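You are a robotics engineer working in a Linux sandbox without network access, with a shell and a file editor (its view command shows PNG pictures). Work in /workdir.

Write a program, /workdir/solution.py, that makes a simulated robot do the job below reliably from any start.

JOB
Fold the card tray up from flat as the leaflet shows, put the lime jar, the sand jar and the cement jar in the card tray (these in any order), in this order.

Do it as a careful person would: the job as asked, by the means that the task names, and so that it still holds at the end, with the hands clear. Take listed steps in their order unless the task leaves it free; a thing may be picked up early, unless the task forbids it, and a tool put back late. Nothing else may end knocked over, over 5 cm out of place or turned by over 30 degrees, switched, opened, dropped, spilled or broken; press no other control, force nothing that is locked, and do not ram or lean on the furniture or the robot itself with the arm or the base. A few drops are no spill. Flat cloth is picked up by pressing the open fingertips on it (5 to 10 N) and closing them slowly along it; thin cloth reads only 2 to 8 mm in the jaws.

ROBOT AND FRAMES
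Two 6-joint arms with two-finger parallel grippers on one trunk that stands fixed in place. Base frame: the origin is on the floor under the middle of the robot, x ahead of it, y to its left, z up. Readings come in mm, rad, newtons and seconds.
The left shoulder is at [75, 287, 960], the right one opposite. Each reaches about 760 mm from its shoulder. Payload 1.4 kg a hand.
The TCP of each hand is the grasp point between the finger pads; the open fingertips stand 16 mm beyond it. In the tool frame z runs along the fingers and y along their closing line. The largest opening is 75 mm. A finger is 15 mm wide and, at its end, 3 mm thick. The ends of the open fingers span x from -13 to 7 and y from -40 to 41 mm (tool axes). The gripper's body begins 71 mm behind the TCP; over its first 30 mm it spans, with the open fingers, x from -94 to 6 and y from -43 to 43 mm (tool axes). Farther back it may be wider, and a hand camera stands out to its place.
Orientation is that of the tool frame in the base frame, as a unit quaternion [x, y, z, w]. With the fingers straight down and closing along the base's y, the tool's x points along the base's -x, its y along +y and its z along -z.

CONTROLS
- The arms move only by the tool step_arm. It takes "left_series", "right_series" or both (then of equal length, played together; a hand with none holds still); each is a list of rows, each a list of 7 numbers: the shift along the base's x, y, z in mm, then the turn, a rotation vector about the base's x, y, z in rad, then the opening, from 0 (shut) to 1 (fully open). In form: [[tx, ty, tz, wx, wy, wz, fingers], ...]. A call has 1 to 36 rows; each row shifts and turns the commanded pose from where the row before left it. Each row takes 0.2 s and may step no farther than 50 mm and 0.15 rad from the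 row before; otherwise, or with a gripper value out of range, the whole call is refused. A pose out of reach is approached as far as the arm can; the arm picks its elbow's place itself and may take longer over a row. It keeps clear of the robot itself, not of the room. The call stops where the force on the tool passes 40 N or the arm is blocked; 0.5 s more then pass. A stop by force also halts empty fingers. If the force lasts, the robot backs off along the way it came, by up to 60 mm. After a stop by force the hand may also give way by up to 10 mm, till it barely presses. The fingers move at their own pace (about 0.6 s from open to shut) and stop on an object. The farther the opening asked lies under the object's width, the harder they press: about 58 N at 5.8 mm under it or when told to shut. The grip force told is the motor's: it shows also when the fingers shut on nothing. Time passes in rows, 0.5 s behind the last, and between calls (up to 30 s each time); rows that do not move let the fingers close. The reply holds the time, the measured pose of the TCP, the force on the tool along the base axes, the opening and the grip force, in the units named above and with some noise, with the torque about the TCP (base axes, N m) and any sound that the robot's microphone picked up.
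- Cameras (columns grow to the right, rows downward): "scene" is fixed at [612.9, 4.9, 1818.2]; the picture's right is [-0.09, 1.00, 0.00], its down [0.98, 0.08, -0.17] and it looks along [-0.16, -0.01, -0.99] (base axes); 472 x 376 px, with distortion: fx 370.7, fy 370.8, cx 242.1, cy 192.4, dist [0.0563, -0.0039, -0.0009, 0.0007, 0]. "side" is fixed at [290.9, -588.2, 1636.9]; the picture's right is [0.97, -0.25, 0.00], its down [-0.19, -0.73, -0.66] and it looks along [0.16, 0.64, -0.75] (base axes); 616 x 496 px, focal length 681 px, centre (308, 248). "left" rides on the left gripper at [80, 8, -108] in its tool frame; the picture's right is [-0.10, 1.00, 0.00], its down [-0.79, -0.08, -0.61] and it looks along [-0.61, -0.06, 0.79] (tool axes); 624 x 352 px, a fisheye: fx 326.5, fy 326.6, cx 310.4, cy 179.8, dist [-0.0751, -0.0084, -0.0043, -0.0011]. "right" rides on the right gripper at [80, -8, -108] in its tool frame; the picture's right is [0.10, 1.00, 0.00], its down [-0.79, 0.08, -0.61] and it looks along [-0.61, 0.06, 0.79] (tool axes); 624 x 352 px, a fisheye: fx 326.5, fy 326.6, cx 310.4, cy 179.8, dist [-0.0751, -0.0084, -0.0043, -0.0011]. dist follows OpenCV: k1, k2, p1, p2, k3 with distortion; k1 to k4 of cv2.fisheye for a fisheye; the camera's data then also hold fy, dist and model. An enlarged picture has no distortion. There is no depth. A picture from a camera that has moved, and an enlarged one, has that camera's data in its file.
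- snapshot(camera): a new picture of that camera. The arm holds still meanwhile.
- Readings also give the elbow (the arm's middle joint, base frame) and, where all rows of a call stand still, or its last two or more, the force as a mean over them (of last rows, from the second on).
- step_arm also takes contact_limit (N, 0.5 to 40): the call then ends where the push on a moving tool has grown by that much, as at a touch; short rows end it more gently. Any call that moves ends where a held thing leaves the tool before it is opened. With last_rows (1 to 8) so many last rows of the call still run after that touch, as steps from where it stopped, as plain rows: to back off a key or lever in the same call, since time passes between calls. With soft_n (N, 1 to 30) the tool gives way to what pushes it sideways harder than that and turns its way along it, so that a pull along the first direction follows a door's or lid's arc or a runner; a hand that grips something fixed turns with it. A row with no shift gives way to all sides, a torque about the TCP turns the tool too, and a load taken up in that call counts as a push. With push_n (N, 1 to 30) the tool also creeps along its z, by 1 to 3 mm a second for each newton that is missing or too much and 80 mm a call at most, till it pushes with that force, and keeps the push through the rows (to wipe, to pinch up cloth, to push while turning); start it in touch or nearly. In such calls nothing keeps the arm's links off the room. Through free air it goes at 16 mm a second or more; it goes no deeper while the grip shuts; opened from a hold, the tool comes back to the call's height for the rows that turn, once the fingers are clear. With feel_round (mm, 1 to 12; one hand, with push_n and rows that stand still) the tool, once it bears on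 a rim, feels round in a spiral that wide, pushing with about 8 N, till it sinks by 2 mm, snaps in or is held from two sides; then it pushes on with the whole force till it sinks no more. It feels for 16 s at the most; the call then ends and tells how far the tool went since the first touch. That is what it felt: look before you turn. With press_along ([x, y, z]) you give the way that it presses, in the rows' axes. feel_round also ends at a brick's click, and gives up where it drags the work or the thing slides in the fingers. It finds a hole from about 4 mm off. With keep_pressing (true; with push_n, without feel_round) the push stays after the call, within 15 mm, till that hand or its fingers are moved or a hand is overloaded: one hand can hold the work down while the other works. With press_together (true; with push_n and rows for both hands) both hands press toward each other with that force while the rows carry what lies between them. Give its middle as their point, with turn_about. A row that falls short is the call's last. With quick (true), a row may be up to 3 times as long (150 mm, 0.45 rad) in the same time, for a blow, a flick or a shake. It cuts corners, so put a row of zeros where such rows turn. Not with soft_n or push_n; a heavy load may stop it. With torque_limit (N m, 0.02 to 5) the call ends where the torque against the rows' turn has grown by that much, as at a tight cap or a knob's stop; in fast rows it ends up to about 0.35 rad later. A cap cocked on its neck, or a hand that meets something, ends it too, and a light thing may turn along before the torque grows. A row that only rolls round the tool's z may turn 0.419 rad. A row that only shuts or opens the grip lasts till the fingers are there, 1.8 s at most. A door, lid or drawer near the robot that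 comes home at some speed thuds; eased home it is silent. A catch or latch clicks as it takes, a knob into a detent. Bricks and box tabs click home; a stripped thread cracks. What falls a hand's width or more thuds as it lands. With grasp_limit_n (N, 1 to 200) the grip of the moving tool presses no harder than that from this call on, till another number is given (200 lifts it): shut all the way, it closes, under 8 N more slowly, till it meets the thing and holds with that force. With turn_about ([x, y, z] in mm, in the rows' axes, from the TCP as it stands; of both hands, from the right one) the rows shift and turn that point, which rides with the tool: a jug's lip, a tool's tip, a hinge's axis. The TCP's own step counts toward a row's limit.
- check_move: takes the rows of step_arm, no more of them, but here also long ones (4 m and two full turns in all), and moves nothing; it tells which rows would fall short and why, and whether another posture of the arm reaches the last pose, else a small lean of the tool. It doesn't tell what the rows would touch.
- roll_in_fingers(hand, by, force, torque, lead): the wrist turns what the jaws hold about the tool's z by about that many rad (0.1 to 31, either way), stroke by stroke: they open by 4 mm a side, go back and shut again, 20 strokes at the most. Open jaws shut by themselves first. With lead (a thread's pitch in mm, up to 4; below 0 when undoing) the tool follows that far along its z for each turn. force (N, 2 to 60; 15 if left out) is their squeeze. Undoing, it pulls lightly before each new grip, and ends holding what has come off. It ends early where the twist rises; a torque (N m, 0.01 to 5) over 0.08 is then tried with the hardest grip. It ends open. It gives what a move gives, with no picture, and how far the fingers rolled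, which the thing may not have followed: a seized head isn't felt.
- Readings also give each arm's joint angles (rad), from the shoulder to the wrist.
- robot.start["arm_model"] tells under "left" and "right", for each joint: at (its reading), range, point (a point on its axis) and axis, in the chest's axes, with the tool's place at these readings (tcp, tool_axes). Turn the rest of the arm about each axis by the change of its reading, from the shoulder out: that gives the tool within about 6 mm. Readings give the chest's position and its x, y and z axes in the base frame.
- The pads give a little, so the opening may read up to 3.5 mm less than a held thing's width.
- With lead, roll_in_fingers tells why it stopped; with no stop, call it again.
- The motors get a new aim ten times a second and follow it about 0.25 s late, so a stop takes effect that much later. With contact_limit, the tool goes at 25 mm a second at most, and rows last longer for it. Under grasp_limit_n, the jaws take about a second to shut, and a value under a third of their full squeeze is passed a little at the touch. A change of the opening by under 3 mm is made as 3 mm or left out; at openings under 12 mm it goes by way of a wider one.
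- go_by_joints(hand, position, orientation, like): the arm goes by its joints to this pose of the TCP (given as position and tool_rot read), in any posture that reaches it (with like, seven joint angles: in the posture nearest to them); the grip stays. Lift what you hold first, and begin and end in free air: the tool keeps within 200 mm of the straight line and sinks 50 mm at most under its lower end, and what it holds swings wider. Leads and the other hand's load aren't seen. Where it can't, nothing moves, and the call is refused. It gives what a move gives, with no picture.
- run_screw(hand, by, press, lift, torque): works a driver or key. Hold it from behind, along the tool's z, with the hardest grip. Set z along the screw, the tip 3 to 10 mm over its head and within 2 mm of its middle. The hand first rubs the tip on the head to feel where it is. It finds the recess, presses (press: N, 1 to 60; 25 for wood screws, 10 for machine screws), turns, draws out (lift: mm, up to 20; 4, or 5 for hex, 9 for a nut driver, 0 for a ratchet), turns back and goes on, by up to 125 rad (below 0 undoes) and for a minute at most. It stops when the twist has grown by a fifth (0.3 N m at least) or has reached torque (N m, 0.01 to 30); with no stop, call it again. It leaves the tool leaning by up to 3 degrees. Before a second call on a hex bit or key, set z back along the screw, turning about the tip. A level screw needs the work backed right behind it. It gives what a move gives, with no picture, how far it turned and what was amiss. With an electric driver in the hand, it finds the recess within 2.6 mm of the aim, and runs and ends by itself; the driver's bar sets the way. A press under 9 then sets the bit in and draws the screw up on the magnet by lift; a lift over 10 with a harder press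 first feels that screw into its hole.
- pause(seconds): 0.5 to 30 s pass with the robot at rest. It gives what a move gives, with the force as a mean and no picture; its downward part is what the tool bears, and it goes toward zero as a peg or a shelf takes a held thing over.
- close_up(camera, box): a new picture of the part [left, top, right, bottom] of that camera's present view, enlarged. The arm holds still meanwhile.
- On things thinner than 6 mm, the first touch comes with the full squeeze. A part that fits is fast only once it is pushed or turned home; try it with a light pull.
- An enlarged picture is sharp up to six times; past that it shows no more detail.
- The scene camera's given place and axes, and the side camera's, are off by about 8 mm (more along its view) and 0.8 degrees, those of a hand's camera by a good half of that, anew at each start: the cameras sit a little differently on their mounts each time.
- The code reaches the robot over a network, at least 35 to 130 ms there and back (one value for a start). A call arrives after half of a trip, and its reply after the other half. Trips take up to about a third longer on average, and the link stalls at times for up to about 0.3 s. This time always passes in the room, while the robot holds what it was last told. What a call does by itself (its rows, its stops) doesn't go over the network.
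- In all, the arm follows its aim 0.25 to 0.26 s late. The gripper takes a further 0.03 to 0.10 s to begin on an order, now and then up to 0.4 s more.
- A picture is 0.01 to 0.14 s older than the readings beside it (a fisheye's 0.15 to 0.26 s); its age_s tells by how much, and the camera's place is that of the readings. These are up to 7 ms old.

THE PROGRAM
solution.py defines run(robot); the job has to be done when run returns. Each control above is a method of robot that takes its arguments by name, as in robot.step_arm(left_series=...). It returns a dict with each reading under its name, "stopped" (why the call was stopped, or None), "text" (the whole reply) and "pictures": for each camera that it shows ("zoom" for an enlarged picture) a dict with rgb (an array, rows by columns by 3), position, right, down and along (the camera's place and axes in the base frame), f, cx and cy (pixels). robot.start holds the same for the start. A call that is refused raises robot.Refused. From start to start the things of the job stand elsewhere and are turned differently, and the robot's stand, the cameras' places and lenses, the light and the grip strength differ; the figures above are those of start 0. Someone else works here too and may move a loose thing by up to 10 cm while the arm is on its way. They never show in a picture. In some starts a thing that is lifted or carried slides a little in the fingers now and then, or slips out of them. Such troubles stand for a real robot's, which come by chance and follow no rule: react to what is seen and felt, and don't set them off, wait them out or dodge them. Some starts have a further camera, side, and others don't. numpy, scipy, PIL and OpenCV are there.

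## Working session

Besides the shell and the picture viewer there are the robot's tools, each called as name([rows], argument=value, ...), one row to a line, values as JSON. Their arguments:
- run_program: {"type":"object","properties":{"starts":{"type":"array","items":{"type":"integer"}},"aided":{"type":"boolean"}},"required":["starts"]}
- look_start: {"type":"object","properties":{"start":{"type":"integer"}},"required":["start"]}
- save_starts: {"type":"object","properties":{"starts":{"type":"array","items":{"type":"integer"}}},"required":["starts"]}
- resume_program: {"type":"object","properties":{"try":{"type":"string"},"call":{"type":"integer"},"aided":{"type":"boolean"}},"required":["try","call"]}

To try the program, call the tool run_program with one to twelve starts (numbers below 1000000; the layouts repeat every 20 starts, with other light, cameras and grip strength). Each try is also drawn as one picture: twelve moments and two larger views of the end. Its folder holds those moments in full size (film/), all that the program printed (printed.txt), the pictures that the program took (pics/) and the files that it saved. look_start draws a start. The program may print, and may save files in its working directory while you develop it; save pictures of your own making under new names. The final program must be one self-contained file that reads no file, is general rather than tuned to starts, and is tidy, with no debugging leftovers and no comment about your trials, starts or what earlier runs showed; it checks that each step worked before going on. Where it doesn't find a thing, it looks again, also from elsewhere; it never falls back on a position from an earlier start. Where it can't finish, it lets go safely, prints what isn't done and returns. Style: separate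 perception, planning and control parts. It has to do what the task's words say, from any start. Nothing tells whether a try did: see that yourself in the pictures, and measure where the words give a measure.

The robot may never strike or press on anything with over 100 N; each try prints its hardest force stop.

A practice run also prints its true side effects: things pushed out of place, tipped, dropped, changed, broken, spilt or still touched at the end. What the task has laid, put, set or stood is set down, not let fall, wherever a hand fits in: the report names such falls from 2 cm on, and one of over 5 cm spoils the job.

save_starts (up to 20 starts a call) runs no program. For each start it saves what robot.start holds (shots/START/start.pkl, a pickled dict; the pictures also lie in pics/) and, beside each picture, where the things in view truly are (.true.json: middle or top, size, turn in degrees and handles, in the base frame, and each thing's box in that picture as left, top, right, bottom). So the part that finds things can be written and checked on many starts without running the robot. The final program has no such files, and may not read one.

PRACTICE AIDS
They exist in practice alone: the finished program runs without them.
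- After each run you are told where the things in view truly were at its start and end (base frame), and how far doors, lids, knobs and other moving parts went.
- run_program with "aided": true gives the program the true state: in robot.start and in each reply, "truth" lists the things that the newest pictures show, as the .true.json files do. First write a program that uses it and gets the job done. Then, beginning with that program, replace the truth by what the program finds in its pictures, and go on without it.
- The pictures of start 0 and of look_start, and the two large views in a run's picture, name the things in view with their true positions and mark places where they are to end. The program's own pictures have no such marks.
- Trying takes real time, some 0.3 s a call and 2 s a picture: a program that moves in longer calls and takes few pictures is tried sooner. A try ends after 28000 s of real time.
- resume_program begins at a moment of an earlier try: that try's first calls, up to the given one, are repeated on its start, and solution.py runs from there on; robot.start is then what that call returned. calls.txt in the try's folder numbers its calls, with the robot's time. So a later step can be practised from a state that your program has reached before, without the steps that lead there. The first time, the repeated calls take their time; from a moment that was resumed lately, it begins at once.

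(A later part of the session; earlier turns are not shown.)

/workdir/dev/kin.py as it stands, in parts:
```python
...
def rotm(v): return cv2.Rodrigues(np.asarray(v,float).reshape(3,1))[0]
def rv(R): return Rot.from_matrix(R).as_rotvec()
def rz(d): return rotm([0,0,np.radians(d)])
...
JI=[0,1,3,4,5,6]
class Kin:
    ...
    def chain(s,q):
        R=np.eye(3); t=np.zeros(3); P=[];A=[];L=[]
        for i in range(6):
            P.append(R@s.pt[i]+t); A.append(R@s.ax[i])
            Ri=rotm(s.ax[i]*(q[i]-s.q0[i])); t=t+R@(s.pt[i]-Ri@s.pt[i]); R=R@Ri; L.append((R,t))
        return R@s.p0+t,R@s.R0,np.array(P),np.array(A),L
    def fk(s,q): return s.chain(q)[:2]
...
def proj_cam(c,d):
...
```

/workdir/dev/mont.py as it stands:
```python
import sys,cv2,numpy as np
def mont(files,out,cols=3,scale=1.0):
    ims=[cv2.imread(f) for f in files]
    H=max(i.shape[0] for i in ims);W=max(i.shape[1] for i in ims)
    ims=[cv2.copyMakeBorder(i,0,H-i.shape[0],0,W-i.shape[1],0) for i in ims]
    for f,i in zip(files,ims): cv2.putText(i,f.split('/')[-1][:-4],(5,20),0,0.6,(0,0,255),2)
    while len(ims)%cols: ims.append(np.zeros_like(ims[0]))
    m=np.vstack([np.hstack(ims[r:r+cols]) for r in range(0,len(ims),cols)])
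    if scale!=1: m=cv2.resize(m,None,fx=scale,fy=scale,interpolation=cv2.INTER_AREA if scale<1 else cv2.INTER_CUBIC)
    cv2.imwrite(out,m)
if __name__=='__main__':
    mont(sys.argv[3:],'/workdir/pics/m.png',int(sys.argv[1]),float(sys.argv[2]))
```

```bash
cd /workdir; cat > dev/vis.py <<'E'
from kin import *
TABLE=740.; THICK=3.
def outline():
    q=[(124.4,0),(124.4,105.9),(122.4,105.9),(120,143),(107,167.4),(74,167.4),None,(64,169),(60.8,229),(48,229),None,(22,229),(0,229)]
    segs=[]
    for a,b in zip(q,q[1:]):
        if a is None or b is None: continue
        a=np.array(a,float);b=np.array(b,float)
        if np.linalg.norm(a-b)<5: continue
        d=(b-a)/np.linalg.norm(b-a); n=np.array([d[1],-d[0]])
        for su in(1,-1):
            for sv in(1,-1): segs.append((a*[su,sv],b*[su,sv],n*[su,sv]))
    P=[];N=[]
    for a,b,n in segs:
        L=np.linalg.norm(a-b); k=max(2,int(L/5))
        for f in np.linspace(2/L,1-2/L,k): P.append(np.r_[a+f*(b-a),THICK]); N.append(np.r_[n,0])
    return np.array(P),np.array(N)
OUT_P,OUT_N=outline()
POLY=np.array([(124.4,0),(124.4,105.9),(120,143),(107,167.4),(64,167.4),(60.8,229),(0,229)])
POLY=np.r_[POLY,(POLY*[-1,1])[::-1]]; POLY=np.r_[POLY,(POLY*[1,-1])[::-1]]
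def warmth(rgb):
    f=cv2.GaussianBlur(rgb.astype('f4'),(0,0),0.8)
    return (f[...,0]-f[...,2])/(f.sum(-1)+30), f.mean(-1)
def sample(im,uv): 
    return cv2.remap(im,uv[...,0].astype('f4'),uv[...,1].astype('f4'),cv2.INTER_LINEAR,borderMode=cv2.BORDER_CONSTANT,borderValue=np.nan)
def cam_pose(c): return np.array(c['position'],float),np.array([c['right'],c['down'],c['along']]).T
def ortho(R):
    u,_,v=np.linalg.svd(R); return u@v
def fit_cam(c,p,R,reach=(30,16,8,4,3,3),show=None):
    """camera pose (p,R) in the blank's frame"""
    w,gr=warmth(c['rgb']); R=ortho(R)
    f=c['rgb'].astype('f4'); 
    for rad in reach:
        P=OUT_P.copy()
        side=((p-P)*OUT_N).sum(1)>0
        P[side,2]=0.0
        uv=proj_cam(c,(P-p)@R); tn=np.cross(OUT_N,[0,0,1.])
        t=proj_cam(c,(P+tn-p)@R)-uv; n=np.c_[t[:,1],-t[:,0]]; n/=np.linalg.norm(n,axis=1)[:,None]
        n*=np.sign((n*(proj_cam(c,(P+OUT_N-p)@R)-uv)).sum(1))[:,None]
        s=np.arange(-rad-4,rad+4.01,0.5); g=uv[:,None]+s[None,:,None]*n[:,None]
        W=sample(w,g); G=sample(gr,g)
        D=W[:,:-8]-W[:,8:]; ok=(G[:,8:]>0.75*G[:,:-8])&(G[:,:-8]>50)
        D=np.where(ok&np.isfinite(D),D,0)
        i=D.argmax(1); r=np.arange(len(P)); best=D[r,i]
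        good=best>0.045
        off=np.zeros(len(P))
        for j in np.flatnonzero(good):
            lo=max(0,i[j]-1); seg=W[j,lo:i[j]+10]; d=np.maximum(0,seg[:-1]-seg[1:])**2; 
            if not np.isfinite(d).all(): good[j]=False; continue
            off[j]=s[lo]+0.25+0.5*(d@np.arange(len(d)))/d.sum()
        Q=P[good]; tg=(uv+off[:,None]*n)[good]; ng=n[good]
        def res(x): return np.r_[((proj_cam(c,(Q-p-x[:3])@(rotm(x[3:]/200)@R))-tg)*ng).sum(1),x*0.01]
        o=least_squares(res,np.zeros(6),loss='cauchy',f_scale=max(0.5,rad/6))
        p=p+o.x[:3]; R=rotm(o.x[3:]/200)@R
    e=o.fun[:-6]; inl=np.abs(e)<1.2
    if show:
        im=cv2.resize(c['rgb'][...,::-1],None,fx=2,fy=2)
        for a,b in zip(tg,inl): cv2.circle(im,tuple(int(x) for x in (a+0.25)*2),1,(0,255,0) if b else (0,0,255),-1)
        cv2.imwrite(show,im)
    return p,R,dict(n=int(inl.sum()),tot=len(e),rms=float(np.sqrt((e[inl]**2).mean())),Q=Q[inl],tg=tg[inl],ng=ng[inl])
E
cat > dev/t2.py <<'E'
from vis import *
import sys
run=sys.argv[1]
st,log=pickle.load(open(f'../runs/{run}/log.pkl','rb'))
T={t['name']:t for t in st['truth']}['card tray']
B=rz(T['yaw']+90); C=np.r_[T['centre'][:2],740]
last=None; data=[]; k=0
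for n,a,r in log:
    if 'left_position' in r: last=r
    if n=='snapshot':
        h=a['camera']; c=r['pictures'][h]; p,R=cam_pose(c)
        pb,Rb,info=fit_cam(c,B.T@(p-C),B.T@R,show=f'../pics/f{k:02d}.png'); k+=1
        pt=B@pb+C; Rt=B@Rb
        tp=np.array(last[h+'_position']); tipt=pt+Rt@(ortho(R).T@(tp-p))
        print(h,info['n'],info['tot'],round(info['rms'],2),'dcam',pt-p,'drot',np.degrees(rv(Rt@ortho(R).T)),'dtcp',tipt-tp,'q',np.degrees(np.array(last[h+'_joint angles'])[JI]).round())
        data.append((h,c,last,pt,Rt,info))
pickle.dump((st,B,C,data),open(f'../runs/{run}/cal.pkl','wb'))
E
cd dev; time python3 t2.py 005_start0; python3 mont.py 4 0.4 ../pics/f0[0-7].png ../pics/f2[0-7].png
```

```text
left 113 118 0.18 dcam [  1.4   6.4 -10.8] drot [ 2.7  4.6 -1.3] dtcp [-6.2 11.3 -9.3] q [ 22.  23. 103.  43.  86. 112.]
left 170 171 0.23 dcam [11.3 16.4  3.4] drot [ 3.9  2.9 -1.3] dtcp [ 6.2 21.  -2.1] q [ 39.  19. 102.  53.  98.  30.]
left 113 118 0.22 dcam [8.7 6.  2.4] drot [ 0.7  4.  -1.8] dtcp [-0.2  7.2  1.4] q [ 6. 39. 88. 67. 66. 55.]
left 145 145 0.17 dcam [ 9.8 11.8  3.9] drot [ 2.   3.7 -1.5] dtcp [ 2.1 14.6  0.7] q [19. 46. 61. 82. 82. 37.]
left 157 158 0.19 dcam [ 6.  12.  -3.2] drot [ 3.3  3.7 -1.5] dtcp [ 0.3 17.8 -1.7] q [32. 46. 57. 82. 84. 89.]
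left 81 83 0.16 dcam [ 8.4  3.4 -8.3] drot [ 1.5  4.3 -1.5] dtcp [ -1.2   5.8 -11.3] q [ 10.  16. 127.  21.  55.  90.]
left 128 130 0.15 dcam [ 9.4  3.  -2. ] drot [ 0.1  4.5 -1.1] dtcp [ 1.2  1.5 -8.7] q [ -8.  -0. 141.  26.  53.  46.]
left 135 135 0.17 dcam [ 4.4 10.6 -0.4] drot [ 2.7  4.3 -1.5] dtcp [-1.1 15.   2.3] q [28. 45. 74. 74. 90. 94.]
left 169 170 0.28 dcam [ 5.9 16.9 -3.7] drot [ 3.9  3.6 -1.3] dtcp [ 0.9 21.5 -5.6] q [ 37.  18. 112.  42.  96.  75.]
left 137 137 0.24 dcam [ 6.4  5.7 -2.6] drot [ 1.1  4.5 -1.4] dtcp [-2.3  6.  -8.3] q [  2.  17. 111.  42.  65.  51.]
left 145 145 0.18 dcam [ 4.7 13.7 -1.2] drot [ 3.1  4.2 -1.2] dtcp [-1.  16.8 -4.7] q [ 26.  17. 112.  42.  97.  65.]
left 131 133 0.24 dcam [11.2  4.6  1.6] drot [ 0.6  3.5 -1.5] dtcp [ 3.3  4.1 -2.9] q [ 2. 38. 97. 51. 54. 15.]
left 114 119 0.36 dcam [22.1 15.2  3.2] drot [ 2.7  3.9 -1.8] dtcp [12.6 19.  -2.7] q [ 39.  14. 115.  38.  99. -40.]
left 142 144 0.21 dcam [ 6.4 12.  -9.4] drot [ 3.3  4.  -1. ] dtcp [  1.3  14.7 -15.5] q [ 26.  15. 137.  -3.  87.  69.]
left 131 131 0.17 dcam [ 5.6  7.5 -9.3] drot [ 2.5  4.5 -1.2] dtcp [ -1.3   9.7 -14.8] q [ 16.  17. 128.   7.  80.  76.]
left 130 131 0.19 dcam [ 4.2 10.6 -2.3] drot [ 2.6  4.3 -1.5] dtcp [-1.7 15.  -0.2] q [26. 37. 88. 62. 90. 96.]
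right 119 121 0.21 dcam [10.2 -0.9 -5.7] drot [-1.2  1.2 -1.4] dtcp [ 8.3 -5.3 -7.9] q [43. 45. 90. 20. 79. 75.]
right 170 170 0.26 dcam [ 7.5  0.8 -6.6] drot [-1.4  0.7 -1.5] dtcp [ 6.4 -4.  -7.8] q [48. 38. 80. 51. 87. 60.]
right 128 128 0.2 dcam [ 9.   3.6 -3.5] drot [-1.5  1.8 -1.2] dtcp [ 6.5 -0.7 -7. ] q [36. 51. 67. 41. 64. 63.]
right 109 109 0.13 dcam [10.5 -1.4 -8. ] drot [-1.4  1.1 -1.1] dtcp [ 8.7 -5.6 -9.9] q [ 56.  33. 107.   4.  87. 104.]
right 164 164 0.26 dcam [ 0.6  4.  -0.2] drot [-1.6  1.3 -1.3] dtcp [ 1.   0.8 -3.9] q [ 42.  33.  87.  48.  75. -11.]
right 111 111 0.15 dcam [11.5 -2.3 -7.6] drot [-1.4  1.2 -1.6] dtcp [ 7.9 -6.7 -8. ] q [39. 56. 63. 47. 84. 97.]
right 116 116 0.23 dcam [11.2  1.2 -6.8] drot [-1.5  0.4 -1.9] dtcp [ 9.  -3.9 -6.1] q [47. 70. 30. 86. 93. 74.]
right 134 134 0.16 dcam [10.2  3.1 -5.9] drot [-1.7  1.6 -1.3] dtcp [ 6.4 -1.6 -6.8] q [35. 49. 57. 70. 67. 80.]
right 113 115 0.18 dcam [11.2 -3.1 -6.9] drot [-1.   1.5 -1.1] dtcp [ 8.3 -6.6 -8.7] q [ 39.  39. 101.   6.  76. 105.]
right 92 92 0.14 dcam [11.8 -3.8 -8.5] drot [-1.3  1.3 -1.4] dtcp [ 8.3 -7.9 -9. ] q [ 44.  47.  81.  31.  86. 111.]
right 114 114 0.19 dcam [11.3 -3.7 -9.2] drot [-1.4  1.1 -1.4] dtcp [ 7.9 -7.7 -9.1] q [ 45.  42.  72.  51.  86. 115.]
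right 119 122 0.17 dcam [ 8.8 -1.  -8.4] drot [-1.4  0.9 -1.4] dtcp [ 5.9 -5.1 -7.9] q [ 45.  42.  62.  68.  85. 105.]
right 99 104 0.15 dcam [10.2 -0.8 -7.3] drot [-1.4  1.3 -1.4] dtcp [ 6.8 -5.2 -7.8] q [ 41.  42.  88.  31.  85. 104.]
right 119 119 0.19 dcam [ 7.2  3.2 -2.9] drot [-1.3  1.5 -1.3] dtcp [ 5.8 -0.9 -6.4] q [38. 46. 77. 31. 78. 48.]
right 137 137 0.17 dcam [10.   4.2 -3.6] drot [-1.2  1.9 -0.9] dtcp [ 6.5  1.1 -5.5] q [22. 65. 44. 74. 45. 56.]
right 133 133 0.2 dcam [10.7 -0.1 -8.6] drot [-1.6  0.8 -1.5] dtcp [ 7.8 -4.8 -7.9] q [ 49.  54.  39.  80.  87. 106.]
real	0m3.300s
user	0m2.806s
sys	0m0.214s
```

View /workdir/pics/m.png

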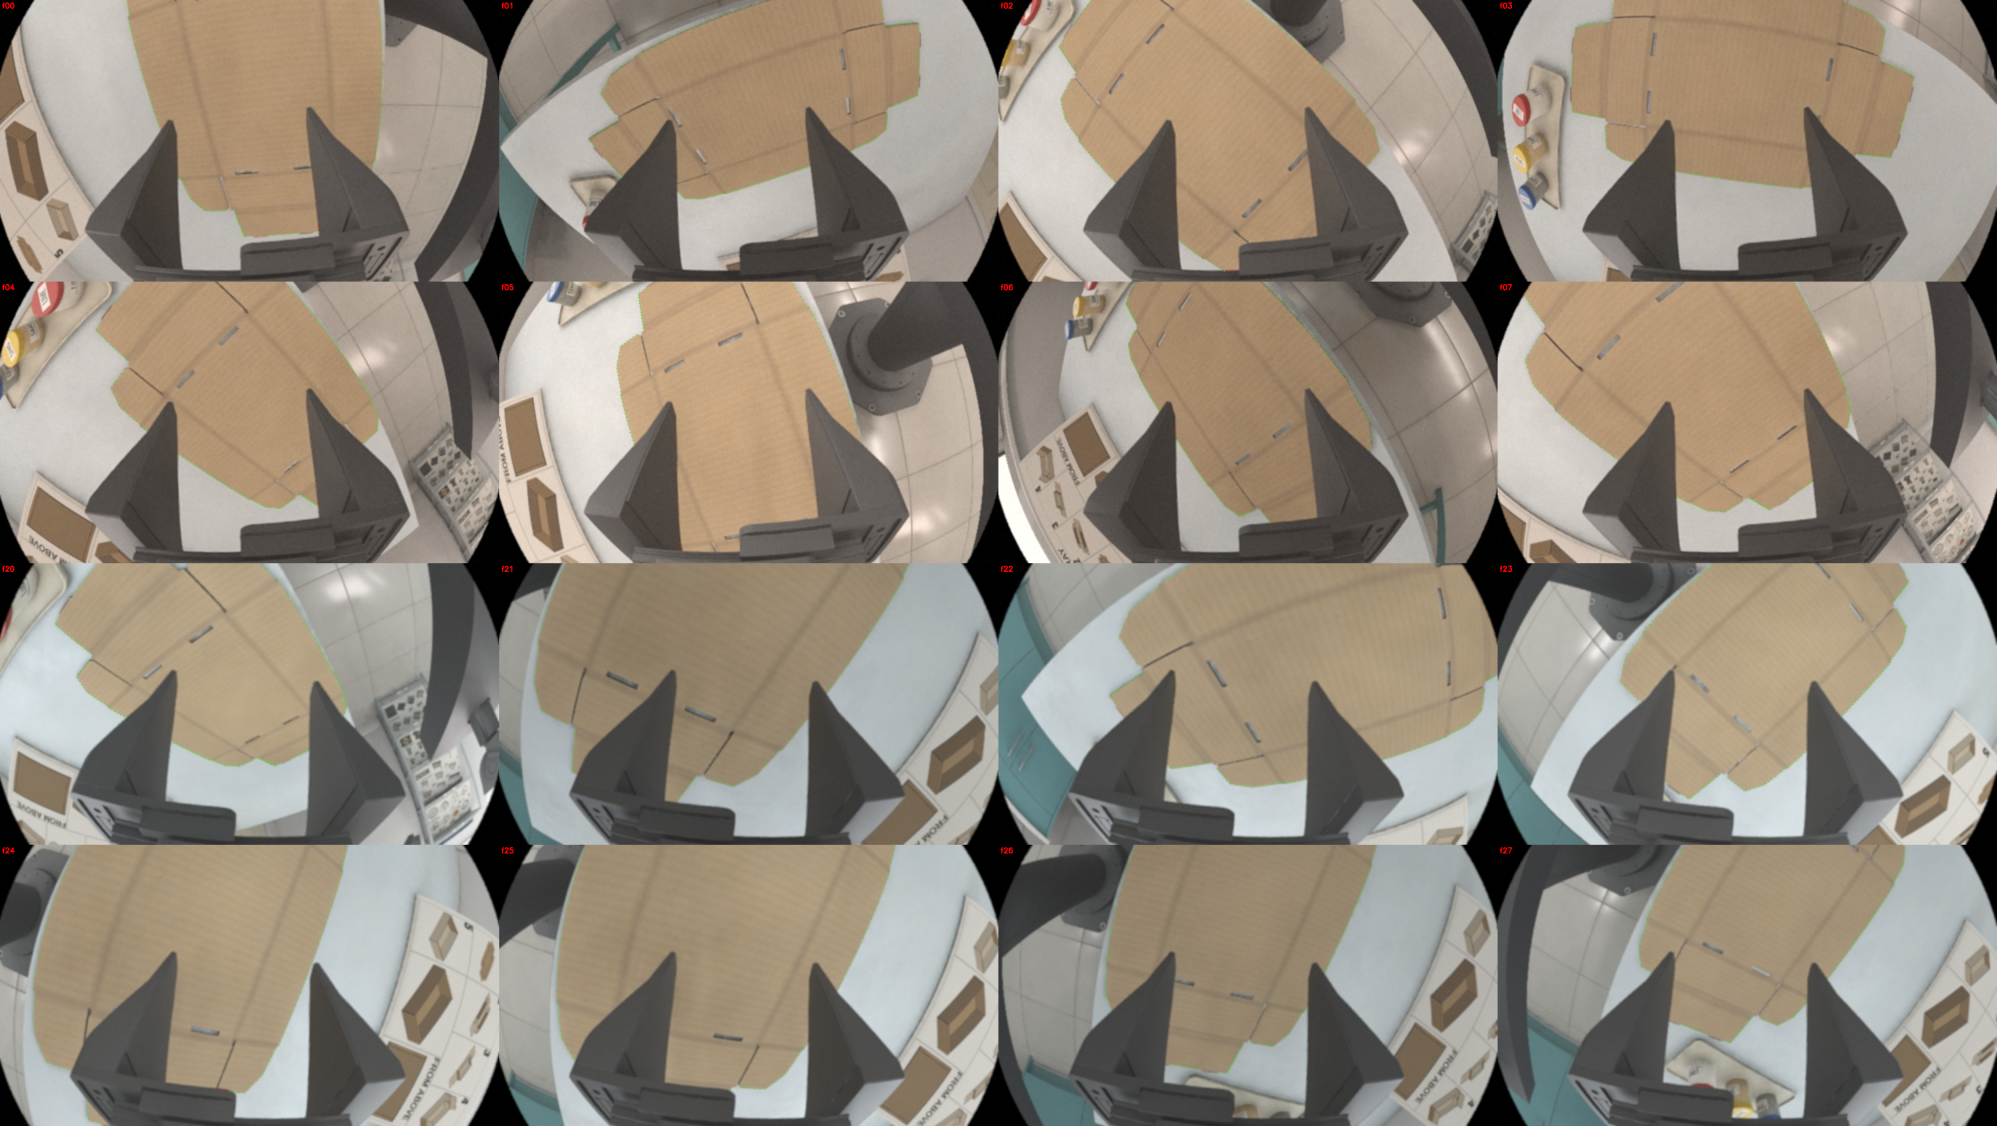

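```bash
cd /workdir/dev; python3 t2.py 005_start8 >/dev/null; cat > t3.py <<'E'
from vis import *
import sys
MASS=[0,1.4,0.98,0.47,0.4,0.75]
def gravity(k,q):
    p,R,P,A,L=k.chain(q)
    com=[P[1],(P[1]+P[2])/2,(P[2]+P[3])/2,(P[3]+P[4])/2,(P[4]+P[5])/2,p+R@[-40,0,-100]]
    return np.array([sum(A[i]@np.cross(com[j]-P[i],[0,0,-9.81e-3*MASS[j]]) for j in range(i,6)) for i in range(6)])
for run in sys.argv[1:]:
  st,B,C,data=pickle.load(open(f'../runs/{run}/cal.pkl','rb'))
  for h in('left','right'):
    k=Kin(st,h); D=[d for d in data if d[0]==h]
    Q=[np.array(d[2][h+'_joint angles'])[JI] for d in D]
    G=[gravity(k,q) for q in Q]
    M=[]
    for q,d in zip(Q,D):
        p,R=k.fk(q); cp,cR=cam_pose(d[1]); M.append((R.T@(cp-p),R.T@cR))
    mp=np.mean([m[0] for m in M],0); mR=ortho(sum(m[1] for m in M))
    print(run,h,'mount',mp,np.std([m[0] for m in M],0))
    for mode in (0,1,2):
        def pose(x,i):
            dq=np.radians(x[:6])
            if mode>=1: dq=dq+np.radians(x[12:18])*G[i]
            if mode>=2: dq=dq+np.radians(x[21:27])*np.tanh(G[i]/0.1)
            p,R=k.fk(Q[i]+dq)
            return p+R@(mp+x[6:9]),R@rotm(np.radians(x[9:12]))@mR
        def res(x):
            out=[];Bx=B@rz(x[20]); Cx=C+[x[18],x[19],0]
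            for i,d in enumerate(D):
                p,R=pose(x,i); I=d[5]
                out.append(((proj_cam(d[1],(I['Q']@Bx.T+Cx-p)@R)-I['tg'])*I['ng']).sum(1))
            return np.r_[np.concatenate(out),x[:6]/2,x[6:9]/2,x[9:12]/0.3,x[12:18]/0.5,x[18:21]/0.1,x[21:]/0.3]
        o=least_squares(res,np.zeros(27)); x=o.x
        np.set_printoptions(precision=2)
        E=[]
        for i,d in enumerate(D):
            p,R=pose(x,i); v=np.array([0,0,0.])-mp; v=mR.T@v
            E.append(np.r_[d[3]+d[4]@v-p-R@v,np.degrees(rv(d[4]@R.T))])
        print('  mode',mode,'rms px',np.sqrt((o.fun[:-27]**2).mean()).round(2),'dq',x[:6],'mount',x[6:12],'comp',x[12:18],'blank',x[18:21],'bl',x[21:],'\n     tip err sd',np.std(E,0),'max',np.abs(E).max(0))
E
python3 t3.py 005_start0 005_start8
```

```text
005_start0 left mount [  80.6    7.6 -108. ] [0.4 0.4 0.3]
  mode 0 rms px 2.44 dq [-1.19  0.23  0.21  3.29  0.43 -1.73] mount [-6.62  4.95  2.55 -0.13  0.17 -0.22] comp [-0.  0. -0. -0.  0.  0.] blank [-6.5   2.87  1.43] bl [0. 0. 0. 0. 0. 0.] 
     tip err sd [1.89 3.96 1.59 0.45 0.4  0.16] max [12.5  10.32  4.47  1.26  1.44  1.51]
  mode 1 rms px 1.21 dq [-0.65  3.68 -4.08  4.54  1.12 -1.17] mount [-4.69  3.86  5.94 -0.35 -0.06 -0.18] comp [-0.   -0.24  0.31  0.68 -3.41  0.6 ] blank [-1.1   0.35  1.1 ] bl [0. 0. 0. 0. 0. 0.] 
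     tip err sd [2.   3.15 0.74 0.48 0.5  0.18] max [7.24 9.21 3.07 1.42 1.75 1.52]
  mode 2 rms px 1.16 dq [-0.57  3.8  -4.16  4.6   1.18 -1.12] mount [-4.8   4.36  5.22 -0.33  0.01 -0.2 ] comp [ 0.   -0.24  0.3   0.62 -5.21  0.15] blank [-1.08  0.35  1.04] bl [ 0.    0.09 -0.09  0.03  0.43  0.54] 
     tip err sd [1.93 3.43 0.75 0.48 0.52 0.19] max [ 6.71 10.2   3.23  1.43  1.78  1.55]
005_start0 right mount [  80.13   -7.82 -107.88] [0.22 0.32 0.31]
  mode 0 rms px 1.02 dq [-0.64 -0.39  1.11  0.47  0.18  1.64] mount [-4.32  3.51  5.55  0.24 -0.02 -0.12] comp [-0.  0. -0.  0.  0.  0.] blank [-0.7  -0.69 -0.92] bl [0. 0. 0. 0. 0. 0.] 
     tip err sd [1.17 1.03 1.03 0.16 0.18 0.17] max [3.31 4.23 2.39 0.65 0.38 0.91]
  mode 1 rms px 0.66 dq [-0.48  0.56 -2.07  0.87  0.47  1.25] mount [-4.58  3.64  7.16  0.32  0.11 -0.14] comp [ 0.   -0.06  0.39  0.66  0.08  0.26] blank [-0.    0.04 -0.29] bl [0. 0. 0. 0. 0. 0.] 
     tip err sd [1.01 1.38 0.82 0.15 0.27 0.2 ] max [1.97 2.94 1.78 0.46 0.68 0.44]
  mode 2 rms px 0.65 dq [-0.47  0.73 -1.95  0.84  0.47  1.31] mount [-4.4   3.62  6.43  0.3   0.08 -0.13] comp [-0.   -0.06  0.35  0.55 -0.15  0.15] blank [-0.    0.05 -0.3 ] bl [ 0.    0.02 -0.04  0.11  0.02  0.52] 
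     tip err sd [0.97 1.35 0.79 0.14 0.25 0.18] max [1.83 2.73 1.69 0.4  0.6  0.43]
005_start8 left mount [  80.05    7.25 -108.09] [0.33 0.38 0.33]
  mode 0 rms px 2.07 dq [-1.12  0.79 -0.33  2.58  1.38  1.71] mount [  4.43  -4.75 -10.08   0.09  -0.61   0.21] comp [-0. -0. -0.  0. -0. -0.] blank [-4.97  1.73  1.18] bl [0. 0. 0. 0. 0. 0.] 
     tip err sd [1.87 3.79 1.55 0.3  0.44 0.28] max [11.12 11.41  2.8   0.96  1.01  1.51]
  mode 1 rms px 1.05 dq [-0.29  2.32 -2.26  3.24  2.2   2.45] mount [ 3.75 -6.01 -5.26 -0.21 -0.44  0.25] comp [-0.   -0.24  0.17  0.39 -3.09 -0.06] blank [-0.84  0.18  0.77] bl [0. 0. 0. 0. 0. 0.] 
     tip err sd [1.96 2.94 1.12 0.39 0.41 0.17] max [7.9  6.21 2.22 0.91 1.66 1.16]
  mode 2 rms px 0.98 dq [-0.38  2.03 -1.83  3.63  2.16  2.41] mount [ 4.13 -5.61 -4.52 -0.13 -0.44  0.23] comp [ 0.   -0.19  0.01  0.17 -3.99  0.02] blank [-0.85  0.17  0.85] bl [ 0.    0.05 -0.04  0.22  0.25  0.08] 
     tip err sd [1.92 2.87 1.13 0.36 0.45 0.19] max [7.54 5.96 2.45 0.83 1.64 1.3 ]
005_start8 right mount [  80.31   -8.02 -108.16] [0.29 0.41 0.29]
  mode 0 rms px 0.95 dq [-0.81  0.98 -0.78  0.79 -1.34 -1.05] mount [-3.23 -0.08  0.45 -0.54 -0.36 -0.01] comp [-0. -0. -0.  0. -0. -0.] blank [-0.09 -0.05 -0.44] bl [0. 0. 0. 0. 0. 0.] 
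     tip err sd [0.88 1.27 0.77 0.1  0.13 0.17] max [2.08 2.99 2.32 0.3  0.75 0.85]
  mode 1 rms px 0.81 dq [-0.8   0.09 -2.05  0.41 -1.33 -1.21] mount [-4.19  0.28  2.53 -0.43 -0.33 -0.03] comp [-0.    0.03  0.32  0.43 -0.23  0.27] blank [-0.01  0.03 -0.25] bl [0. 0. 0. 0. 0. 0.] 
     tip err sd [0.82 1.07 0.68 0.12 0.13 0.18] max [1.93 2.76 2.18 0.22 0.69 0.65]
  mode 2 rms px 0.7 dq [-0.73  0.38 -2.29  0.15 -1.57 -1.02] mount [-4.43  0.18  1.87 -0.44 -0.35 -0.02] comp [-0.    0.01  0.38  0.36 -2.31  0.15] blank [ 0.02  0.1  -0.33] bl [ 0.    0.01 -0.05  0.12  0.82  0.52] 
     tip err sd [0.75 1.   0.66 0.13 0.12 0.17] max [1.77 2.58 2.05 0.23 0.59 0.73]
```

```bash
cd /workdir/dev; cat > t4.py <<'E'
from vis import *
import sys
from t3 import gravity
E
sed -i 's/^for run in sys.argv\[1:\]:/for run in (sys.argv[1:] if __name__=="__main__" else []):/' t3.py
cat >> t4.py <<'E'
np.set_printoptions(precision=2)
for run in sys.argv[1:]:
  st,B,C,data=pickle.load(open(f'../runs/{run}/cal.pkl','rb'))
  for h in('left','right'):
    k=Kin(st,h); D=[d for d in data if d[0]==h]
    Q=[np.array(d[2][h+'_joint angles'])[JI] for d in D]
    G=[gravity(k,q) for q in Q]; Qm=np.mean(Q,0)
    DQ=[np.sign(b-a) for a,b in zip([Q[0]]+Q[:-1],Q)]
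    M=[]
    for q,d in zip(Q,D):
        p,R=k.fk(q); cp,cR=cam_pose(d[1]); M.append((R.T@(cp-p),R.T@cR))
    mp=np.mean([m[0] for m in M],0); mR=ortho(sum(m[1] for m in M))
    print(run,h)
    for mode in ('','g','s','b','d','gs','gb','gd','gsd','gsbd'):
        def pose(x,i):
            dq=x[:6].copy()
            if 'g' in mode: dq=dq+x[12:18]*G[i]
            if 's' in mode: dq=dq+x[18:24]*(Q[i]-Qm)
            if 'd' in mode: dq=dq+x[30:36]*DQ[i]
            p,R=k.fk(Q[i]+np.radians(dq))
            if 'b' in mode:
                Rb=rotm(np.radians(x[27:30])); p=Rb@(p-k.pt[0])+k.pt[0]+x[24:27]; R=Rb@R
            return p+R@(mp+x[6:9]),R@rotm(np.radians(x[9:12]))@mR
        def res(x):
            out=[]
            for i,d in enumerate(D):
                p,R=pose(x,i); I=d[5]
                out.append(((proj_cam(d[1],(I['Q'][::3]@B.T+C-p)@R)-I['tg'][::3])*I['ng'][::3]).sum(1))
            return np.r_[np.concatenate(out),x[:6]/2,x[6:9]/4,x[9:12]/0.3,x[12:18]/0.5,x[18:24]/2,x[24:27]/10,x[27:30],x[30:36]]
        o=least_squares(res,np.zeros(36)); x=o.x
        print('  ',mode,'rms',np.sqrt((o.fun[:-36]**2).mean()).round(2),'dq',x[:6],'mt',x[6:12],*(['g',x[12:18]] if 'g' in mode else []),*(['s',x[18:24]] if 's' in mode else []),*(['b',x[24:30]] if 'b' in mode else []),*(['d',x[30:]] if 'd' in mode else []))
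E
time python3 t4.py 005_start0 005_start8
```

```text
005_start0 left
    rms 3.51 dq [-0.87  0.82 -0.68  3.12  0.74 -2.66] mt [-10.     5.82   2.54  -0.01   0.54  -0.02]
   g rms 1.41 dq [-0.44  3.92 -4.47  4.79  1.27 -1.81] mt [-5.83  4.15  6.35 -0.35  0.06 -0.01] g [-0.   -0.25  0.3   0.8  -3.21  0.16]
   s rms 1.21 dq [-0.39  3.71 -3.96  4.81  0.63 -1.79] mt [-3.51  4.88 -1.04 -0.27 -0.37 -0.02] s [-1.6  -3.48 -0.93 -0.62  1.64  0.11]
   b rms 0.84 dq [ 0.61  0.5   0.73  4.59  0.11 -0.72] mt [-3.58  4.18 -1.54 -0.46 -0.21 -0.04] b [22.78  2.41 -8.41 -0.2  -1.34 -0.15]
   d rms 1.98 dq [-0.72  4.76 -4.78  5.15  0.25 -2.4 ] mt [-2.65  5.99 -4.31 -0.14 -0.36 -0.02] d [-0.6  -0.34  0.22  0.14  0.48  0.02]
   gs rms 1.19 dq [-0.39  0.95 -4.35  5.4   0.66 -1.76] mt [-3.37  5.09  1.26 -0.22 -0.35 -0.03] g [ 0.    0.31 -0.02  0.2   0.48 -0.22] s [-1.52 -4.67 -0.14 -0.29  1.59  0.11]
   gb rms 0.62 dq [ 0.75  0.56 -0.59  4.1   0.28 -0.59] mt [-2.    5.39  6.55 -0.23 -0.37 -0.05] g [0.   0.01 0.24 0.92 1.39 0.24] b [22.66  4.92  1.26 -0.34 -0.98 -0.19]
   gd rms 0.96 dq [-0.57  5.12 -4.92  5.33  0.73 -2.03] mt [-3.65  4.53  3.56 -0.41 -0.23 -0.01] g [ 0.   -0.25  0.17  0.45 -1.28 -0.18] d [-0.3  -0.15 -0.11 -0.17  0.26  0.  ]
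   gsd rms 0.83 dq [-0.57  4.34 -4.62  5.54  0.44 -2.  ] mt [-2.35  5.05  0.96 -0.34 -0.46 -0.02] g [-0.   -0.05 -0.02  0.36  0.1  -0.19] s [-1.57 -1.7  -0.14 -0.04  0.26  0.1 ] d [-0.06 -0.17 -0.12 -0.2   0.37 -0.02]
   gsbd rms 0.41 dq [ 0.38  0.93 -1.95  5.46  0.38 -1.11] mt [-0.41  5.    4.25 -0.33 -0.62 -0.04] g [ 0.   -0.05  0.33  0.38  0.42  0.1 ] s [ 0.23  1.31  0.23 -0.32 -0.35  0.05] b [21.89  2.88 -5.02 -0.61 -0.78 -0.1 ] d [-0.21 -0.11 -0.03 -0.09 -0.04  0.01]
005_start0 right
    rms 1.25 dq [-0.5  -0.21  0.99  0.29  0.36  0.91] mt [-6.36  4.44  4.35  0.34  0.27 -0.03]
   g rms 0.68 dq [-0.43  0.84 -2.32  0.92  0.54  0.94] mt [-4.94  3.98  6.65  0.33  0.16 -0.02] g [ 0.   -0.07  0.41  0.68 -0.03  0.07]
   s rms 0.8 dq [-0.38  0.01 -0.02  1.29  0.59  0.96] mt [-4.93  3.86  6.68  0.26  0.1  -0.02] s [ 0.32 -1.37 -0.96 -1.05  0.19  0.05]
   b rms 0.77 dq [-0.01  0.28  0.73  1.29  0.12  1.41] mt [-5.17  3.01  1.22  0.11  0.23 -0.  ] b [ 5.78  1.33 -7.75  0.19 -1.25 -0.  ]
   d rms 1.1 dq [-0.48  0.61  0.11  0.56  0.4   0.83] mt [-5.29  3.22  1.32  0.11  0.23 -0.02] d [-0.08 -0.1  -0.04 -0.05  0.08 -0.03]
   gs rms 0.68 dq [-0.4   0.74 -1.89  0.82  0.6   0.94] mt [-5.2   3.86  7.26  0.3   0.21 -0.02] g [-0.   -0.08  0.36  0.81  0.07  0.08] s [ 0.18 -0.04 -0.14 -0.03  0.1  -0.04]
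   gb rms 0.59 dq [ 0.    0.71 -1.39  0.84  0.03  1.39] mt [-5.31  2.87  5.85  0.09  0.21  0.  ] g [-0.   -0.01  0.36  0.47  0.91  0.07] b [ 4.53 -0.79 -1.9   0.23 -1.29  0.  ]
   gd rms 0.62 dq [-0.47  1.19 -2.29  0.93  0.45  0.88] mt [-4.44  3.65  5.44  0.3   0.11 -0.02] g [-0.   -0.08  0.36  0.64  0.07  0.04] d [-0.09 -0.02 -0.    0.01 -0.03 -0.02]
   gsd rms 0.56 dq [-0.39  1.26 -1.72  0.78  0.59  0.95] mt [-5.32  3.58  7.29  0.34  0.24 -0.02] g [ 0.   -0.12  0.32  0.83  0.32  0.05] s [ 0.74  0.33 -0.11 -0.08  0.37 -0.09] d [-0.14 -0.02 -0.01  0.02 -0.07 -0.03]
   gsbd rms 0.45 dq [ 0.04  0.49 -1.2   0.94 -0.11  1.44] mt [-5.42  2.42  4.57  0.03  0.23  0.01] g [-0.    0.01  0.31  0.31  0.24 -0.01] s [ 0.1  -0.01 -0.   -0.12 -0.39 -0.18] b [ 4.89 -1.04 -3.15  0.02 -1.45  0.01] d [-0.13 -0.01  0.02  0.04 -0.07  0.02]
005_start8 left
    rms 2.81 dq [-0.97  1.35 -1.06  2.45  1.46  0.54] mt [  2.85  -5.61 -10.13   0.02  -0.42   0.06]
   g rms 1.16 dq [-0.15  2.41 -2.26  3.27  2.28  1.67] mt [ 2.9  -6.94 -4.75 -0.29 -0.33  0.05] g [-0.   -0.26  0.15  0.41 -2.93 -0.06]
   s rms 1.01 dq [-0.24  2.68 -2.77  3.43  1.67  1.51] mt [  5.86  -5.41 -10.06  -0.05  -0.82   0.04] s [-1.5  -2.53 -0.01  0.18  1.29  0.03]
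   b rms 0.73 dq [ 0.46 -0.21  1.19  3.23  1.42  2.32] mt [  4.47  -7.3  -13.61  -0.39  -0.52   0.04] b [16.74  0.97 -9.45 -0.09 -1.42 -0.12]
   d rms 1.7 dq [-0.32  4.   -3.54  3.6   1.43  1.  ] mt [  6.37  -2.35 -13.89   0.57  -0.97   0.01] d [-0.74 -0.16  0.29  0.32  0.27  0.01]
   gs rms 0.96 dq [-0.28  3.75 -1.58  2.82  1.71  1.41] mt [ 5.52 -5.48 -9.99 -0.05 -0.76  0.04] g [ 0.   -0.21 -0.15  1.08 -0.27 -0.31] s [-1.49 -1.2  -0.16  1.24  1.22 -0.01]
   gb rms 0.61 dq [ 0.68  1.25 -0.19  2.85  1.45  2.57] mt [ 6.   -5.89 -5.6  -0.16 -0.68  0.02] g [-0.   -0.04  0.15  0.74  1.61  0.06] b [15.13  3.71  0.82 -0.3  -1.54 -0.17]
   gd rms 0.8 dq [-0.06  3.74 -3.42  3.35  2.03  1.53] mt [ 5.09 -4.98 -8.31  0.05 -0.75  0.03] g [-0.   -0.23  0.19  0.27 -2.21 -0.19] d [-0.4  -0.07  0.14  0.28  0.07 -0.04]
   gsd rms 0.72 dq [-0.17  1.89 -3.32  3.6   1.79  1.48] mt [ 5.38 -4.85 -8.39  0.09 -0.81  0.03] g [-0.    0.09  0.08  0.47 -0.44 -0.25] s [-1.15 -1.47  0.98  0.82  0.74 -0.  ] d [-0.13 -0.1   0.12  0.3   0.07 -0.02]
   gsbd rms 0.41 dq [ 0.44  1.61 -1.57  3.31  1.59  2.17] mt [ 6.28 -5.24 -6.31 -0.03 -0.82  0.02] g [-0.    0.01  0.23  0.55  0.18 -0.02] s [ 0.04  0.29  0.52  0.11 -0.59 -0.01] b [12.4   2.26  0.07 -0.31 -1.43 -0.11] d [-0.2  -0.03  0.1   0.18 -0.02 -0.06]
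005_start8 right
    rms 1.0 dq [-0.75  1.15 -1.02  0.9  -1.25 -1.38] mt [-3.86  0.01 -0.15 -0.55 -0.24 -0.03]
   g rms 0.83 dq [-0.76  0.27 -2.28  0.46 -1.27 -1.38] mt [-4.55  0.45  1.95 -0.41 -0.28 -0.03] g [ 0.    0.03  0.33  0.4  -0.43  0.1 ]
   s rms 0.87 dq [-0.76  1.08 -0.75  0.66 -1.35 -1.38] mt [-3.79  0.37 -0.3  -0.48 -0.36 -0.03] s [ 0.03 -0.37 -0.53 -0.43  0.68  0.13]
   b rms 0.83 dq [-0.1   3.35 -1.    0.47 -1.77 -0.69] mt [-4.44  0.09 -1.47 -0.54 -0.28 -0.01] b [ 3.77 -3.45 -2.37  1.14 -2.03 -0.03]
   d rms 0.73 dq [-0.8   1.19 -1.17  1.07 -1.42 -1.39] mt [-3.8   0.24  0.08 -0.49 -0.32 -0.03] d [-0.07 -0.06 -0.05 -0.11  0.04 -0.02]
   gs rms 0.82 dq [-0.77 -0.82 -1.54  0.38 -1.36 -1.4 ] mt [-4.28  0.4   1.28 -0.43 -0.32 -0.03] g [-0.    0.13  0.19  0.43  0.13  0.12] s [-0.09 -0.75 -0.08  0.04  0.37  0.09]
   gb rms 0.74 dq [-0.18  0.17 -0.92  0.57 -1.74 -0.83] mt [-4.86  0.05 -1.26 -0.49 -0.28 -0.02] g [0.   0.08 0.23 0.1  0.04 0.08] b [ 5.3  -0.01 -8.39  0.73 -1.58 -0.05]
   gd rms 0.61 dq [-0.81 -0.06 -1.96  0.66 -1.41 -1.44] mt [-4.34  0.21  2.57 -0.44 -0.32 -0.03] g [0.   0.05 0.26 0.35 0.07 0.03] d [-0.07 -0.09 -0.05 -0.08 -0.01 -0.02]
   gsd rms 0.55 dq [-0.71 -0.57 -0.53  0.12 -1.19 -1.32] mt [-5.12  0.57  4.1  -0.33 -0.18 -0.03] g [-0.    0.05  0.13  0.65  0.35  0.03] s [ 0.91  0.03 -0.06  0.16  0.55  0.09] d [-0.11 -0.07 -0.04 -0.08 -0.04 -0.06]
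   gsbd rms 0.41 dq [-0.14 -1.25  0.21  0.49 -1.91 -0.7 ] mt [-5.52 -0.57  1.31 -0.57 -0.22 -0.  ] g [-0.    0.14  0.03  0.02 -0.01 -0.06] s [ 0.41 -0.3   0.05 -0.01  0.05 -0.03] b [ 4.31 -1.54 -5.49 -0.14 -1.4  -0.03] d [-0.11 -0.05 -0.04 -0.09 -0.03 -0.03]
real	0m26.043s
user	0m46.958s
sys	0m0.079s
```

```bash
cd /workdir/dev; cat >> vis.py <<'E'
MOUNT={'left':(np.array([80,8,-108.]),ortho(np.array([[-0.097,0.995,0],[-0.787,-0.077,-0.612],[-0.609,-0.059,0.791]]).T)),
       'right':(np.array([80,-8,-108.]),ortho(np.array([[0.097,0.995,0],[-0.787,0.077,-0.612],[-0.609,0.059,0.791]]).T))}
def find_tips(pics,h):
    c=pics[0]; mp,mR=MOUNT[h]
    g=np.median([p['rgb'].astype('f4').max(-1) for p in pics],0).astype('f4')
    out=[]
    for sy in(-1,1):
        uv=proj_cam(c,(np.array([6,sy*39.3,15.5])-mp)@mR)
        x0,y0=int(uv[0])-40,int(uv[1])-40; S=8
        w=cv2.resize(g[y0:y0+90,x0:x0+80],None,fx=S,fy=S,interpolation=cv2.INTER_CUBIC)
        lo,hi=np.percentile(w,8),np.percentile(w,65)
        n,lab,stt,_=cv2.connectedComponentsWithStats((w<(lo+hi)/2).astype('u1'))
        m=lab==1+stt[1:,4].argmax()
        ys,xs=np.nonzero(m); top=ys.min()
        lo=np.median(w[m&(np.arange(len(w))[:,None]<top+12*S)])
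        sel=ys<top+2.5*S
        out.append([x0+(xs[sel].mean()+.5)/S-.5,y0+(top+.0)/S-.5])
    return np.array(out)
def unproject(c,uv):
    uv=np.asarray(uv,float); x=(uv[...,0]-c['cx'])/c['f']; y=(uv[...,1]-c['cy'])/c.get('fy',c['f'])
    if c.get('model')=='fisheye':
        r=np.hypot(x,y)+1e-9; t=r.copy(); k=c['dist']
        for _ in range(12): t2=t*t; t=r/(1+t2*(k[0]+t2*(k[1]+t2*(k[2]+t2*k[3]))))
        return np.stack([x/r*np.sin(t),y/r*np.sin(t),np.cos(t)],-1)
    d=np.stack([x,y,np.ones_like(x)],-1)
    if c.get('model')=='radial':
        for _ in range(8): d[...,:2]+=(uv-proj_cam(c,d))/c['f']
    return d/np.linalg.norm(d,axis=-1,keepdims=True)
def tips_mid(c,h,uv,sep=78.6):
    mp,mR=MOUNT[h]; d=unproject(c,uv)@mR.T
    s=np.linalg.lstsq(np.c_[-d[0],d[1]],[0,sep,0],rcond=None)[0]
    return mp+(s[0]*d[0]+s[1]*d[1])/2
E
cat > t5.py <<'E'
from vis import *
np.set_printoptions(precision=1)
for h in('left','right'):
    A=[]
    for i in range(20):
        s=pickle.load(open(f'../shots/{i}/start.pkl','rb')); c=s['pictures'][h]
        uv=find_tips([c],h); m=tips_mid(c,h,uv); print(h,i,uv.ravel(),m); A.append(m)
    print(np.median(A,0))
for run in ('005_start0','005_start8'):
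  st,B,C,data=pickle.load(open(f'../runs/{run}/cal.pkl','rb'))
  for h in('left','right'):
    P=[d[1] for d in data if d[0]==h]; uv=find_tips(P,h); print(run,h,uv.ravel(),tips_mid(P[0],h,uv))
E
python3 t5.py
```

```text
left 0 [211.8 149.5 386.7 133.2] [ 8.6 -4.8 13.4]
left 1 [224.9 149.1 399.  134.2] [ 7.2  1.1 14.5]
left 2 [226.1 154.8 401.7 139.4] [ 5.8  1.9 12. ]
left 3 [224.6 146.6 397.5 133.8] [ 7.2  0.7 15.7]
left 4 [224.8 160.4 395.9 145. ] [ 1.8 -0.2 13.8]
left 5 [227.3 148.9 392.7 135.5] [ 3.  -0.2 21. ]
left 6 [229.6 144.1 405.7 129.1] [ 9.7  4.1 14.2]
left 7 [237.8 150.  405.4 136.2] [ 3.2  5.6 19.1]
left 8 [242.3 146.6 403.3 133.1] [ 1.1  6.2 25.4]
left 9 [224.8 153.5 397.8 137.9] [ 5.3  0.6 14.2]
left 10 [236.9 140.5 399.8 128.4] [ 4.4  4.2 25.3]
left 11 [226.9 149.4 400.5 134.4] [ 6.9  1.9 14.7]
left 12 [226.7 149.2 403.5 134.8] [ 8.1  2.7 12.4]
left 13 [213.4 152.  389.  136.5] [ 7.6 -4.  12.3]
left 14 [233.3 152.  403.2 139. ] [ 3.5  3.9 16.7]
left 15 [222.1 146.8 394.7 132.1] [ 7.6 -0.6 16. ]
left 16 [229.6 150.8 397.8 136.8] [ 3.6  1.7 18.4]
left 17 [208.9 140.1 377.1 123.2] [ 9.9 -7.9 20.4]
left 18 [218.6 135.5 391.8 122.6] [12.  -1.6 18. ]
left 19 [230.4 146.1 405.4 131.6] [ 8.4  4.1 14.4]
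[ 7.   1.4 15.2]
right 0 [216.1 133.  379.4 109.5] [12.3 -7.3 23.6]
right 1 [230.2 127.8 390.4 140.9] [ 3.6 -0.1 27.5]
right 2 [218.2 122.2 392.6 137.6] [11.7 -3.2 16.9]
right 3 [234.3 125.2 404.3 139.8] [ 9.6  3.7 19.4]
right 4 [215.1 139.  387.4 153.9] [ 4.3 -4.5 14.5]
right 5 [212.9 125.  396.1 141. ] [14.1 -3.7  9.9]
right 6 [227.1 130.9 405.6 145.9] [10.8  2.1 11.8]
right 7 [214.7 137.2 397.9 152.1] [ 9.9 -2.5  7.3]
right 8 [220.2 127.5 398.  140.5] [11.7 -1.4 13.6]
right 9 [215.2 130.1 385.5 143.6] [ 6.9 -5.3 18.5]
right 10 [183.8 101.2 396.5 156.4] [ 27.8 -10.1 -11.9]
right 11 [218.4 138.1 396.2 152.2] [ 7.4 -1.9 10.9]
right 12 [226.5 137.2 401.3 152. ] [ 6.7  1.4 13.1]
right 13 [228.5 141.  374.9 151.2] [-10.   -3.7  37.7]
right 14 [223.6 139.9 395.3 153.9] [ 4.1 -0.5 15. ]
right 15 [186.1  94.5 399.6 146.9] [ 30.2  -9.3 -10.2]
right 16 [183.8  97.8 401.2 146.2] [ 30.4  -9.4 -11.5]
right 17 [222.7 131.6 393.4 109.5] [15.9 -2.5 18.4]
right 18 [215.6 140.  371.8 126. ] [ 2.5 -8.8 29.4]
right 19 [221.1 142.2 394.3 156.9] [ 3.8 -1.3 13.1]
[ 9.8 -2.9 14.1]
005_start0 left [211.9 149.6 386.5 133.2] [ 8.4 -4.8 13.5]
005_start0 right [216.  133.1 395.4 147. ] [ 9.9 -2.8 11.1]
005_start8 left [242.3 146.8 403.2 133.1] [ 1.1  6.2 25.4]
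005_start8 right [220.2 127.4 397.9 140.8] [11.6 -1.5 13.6]
```

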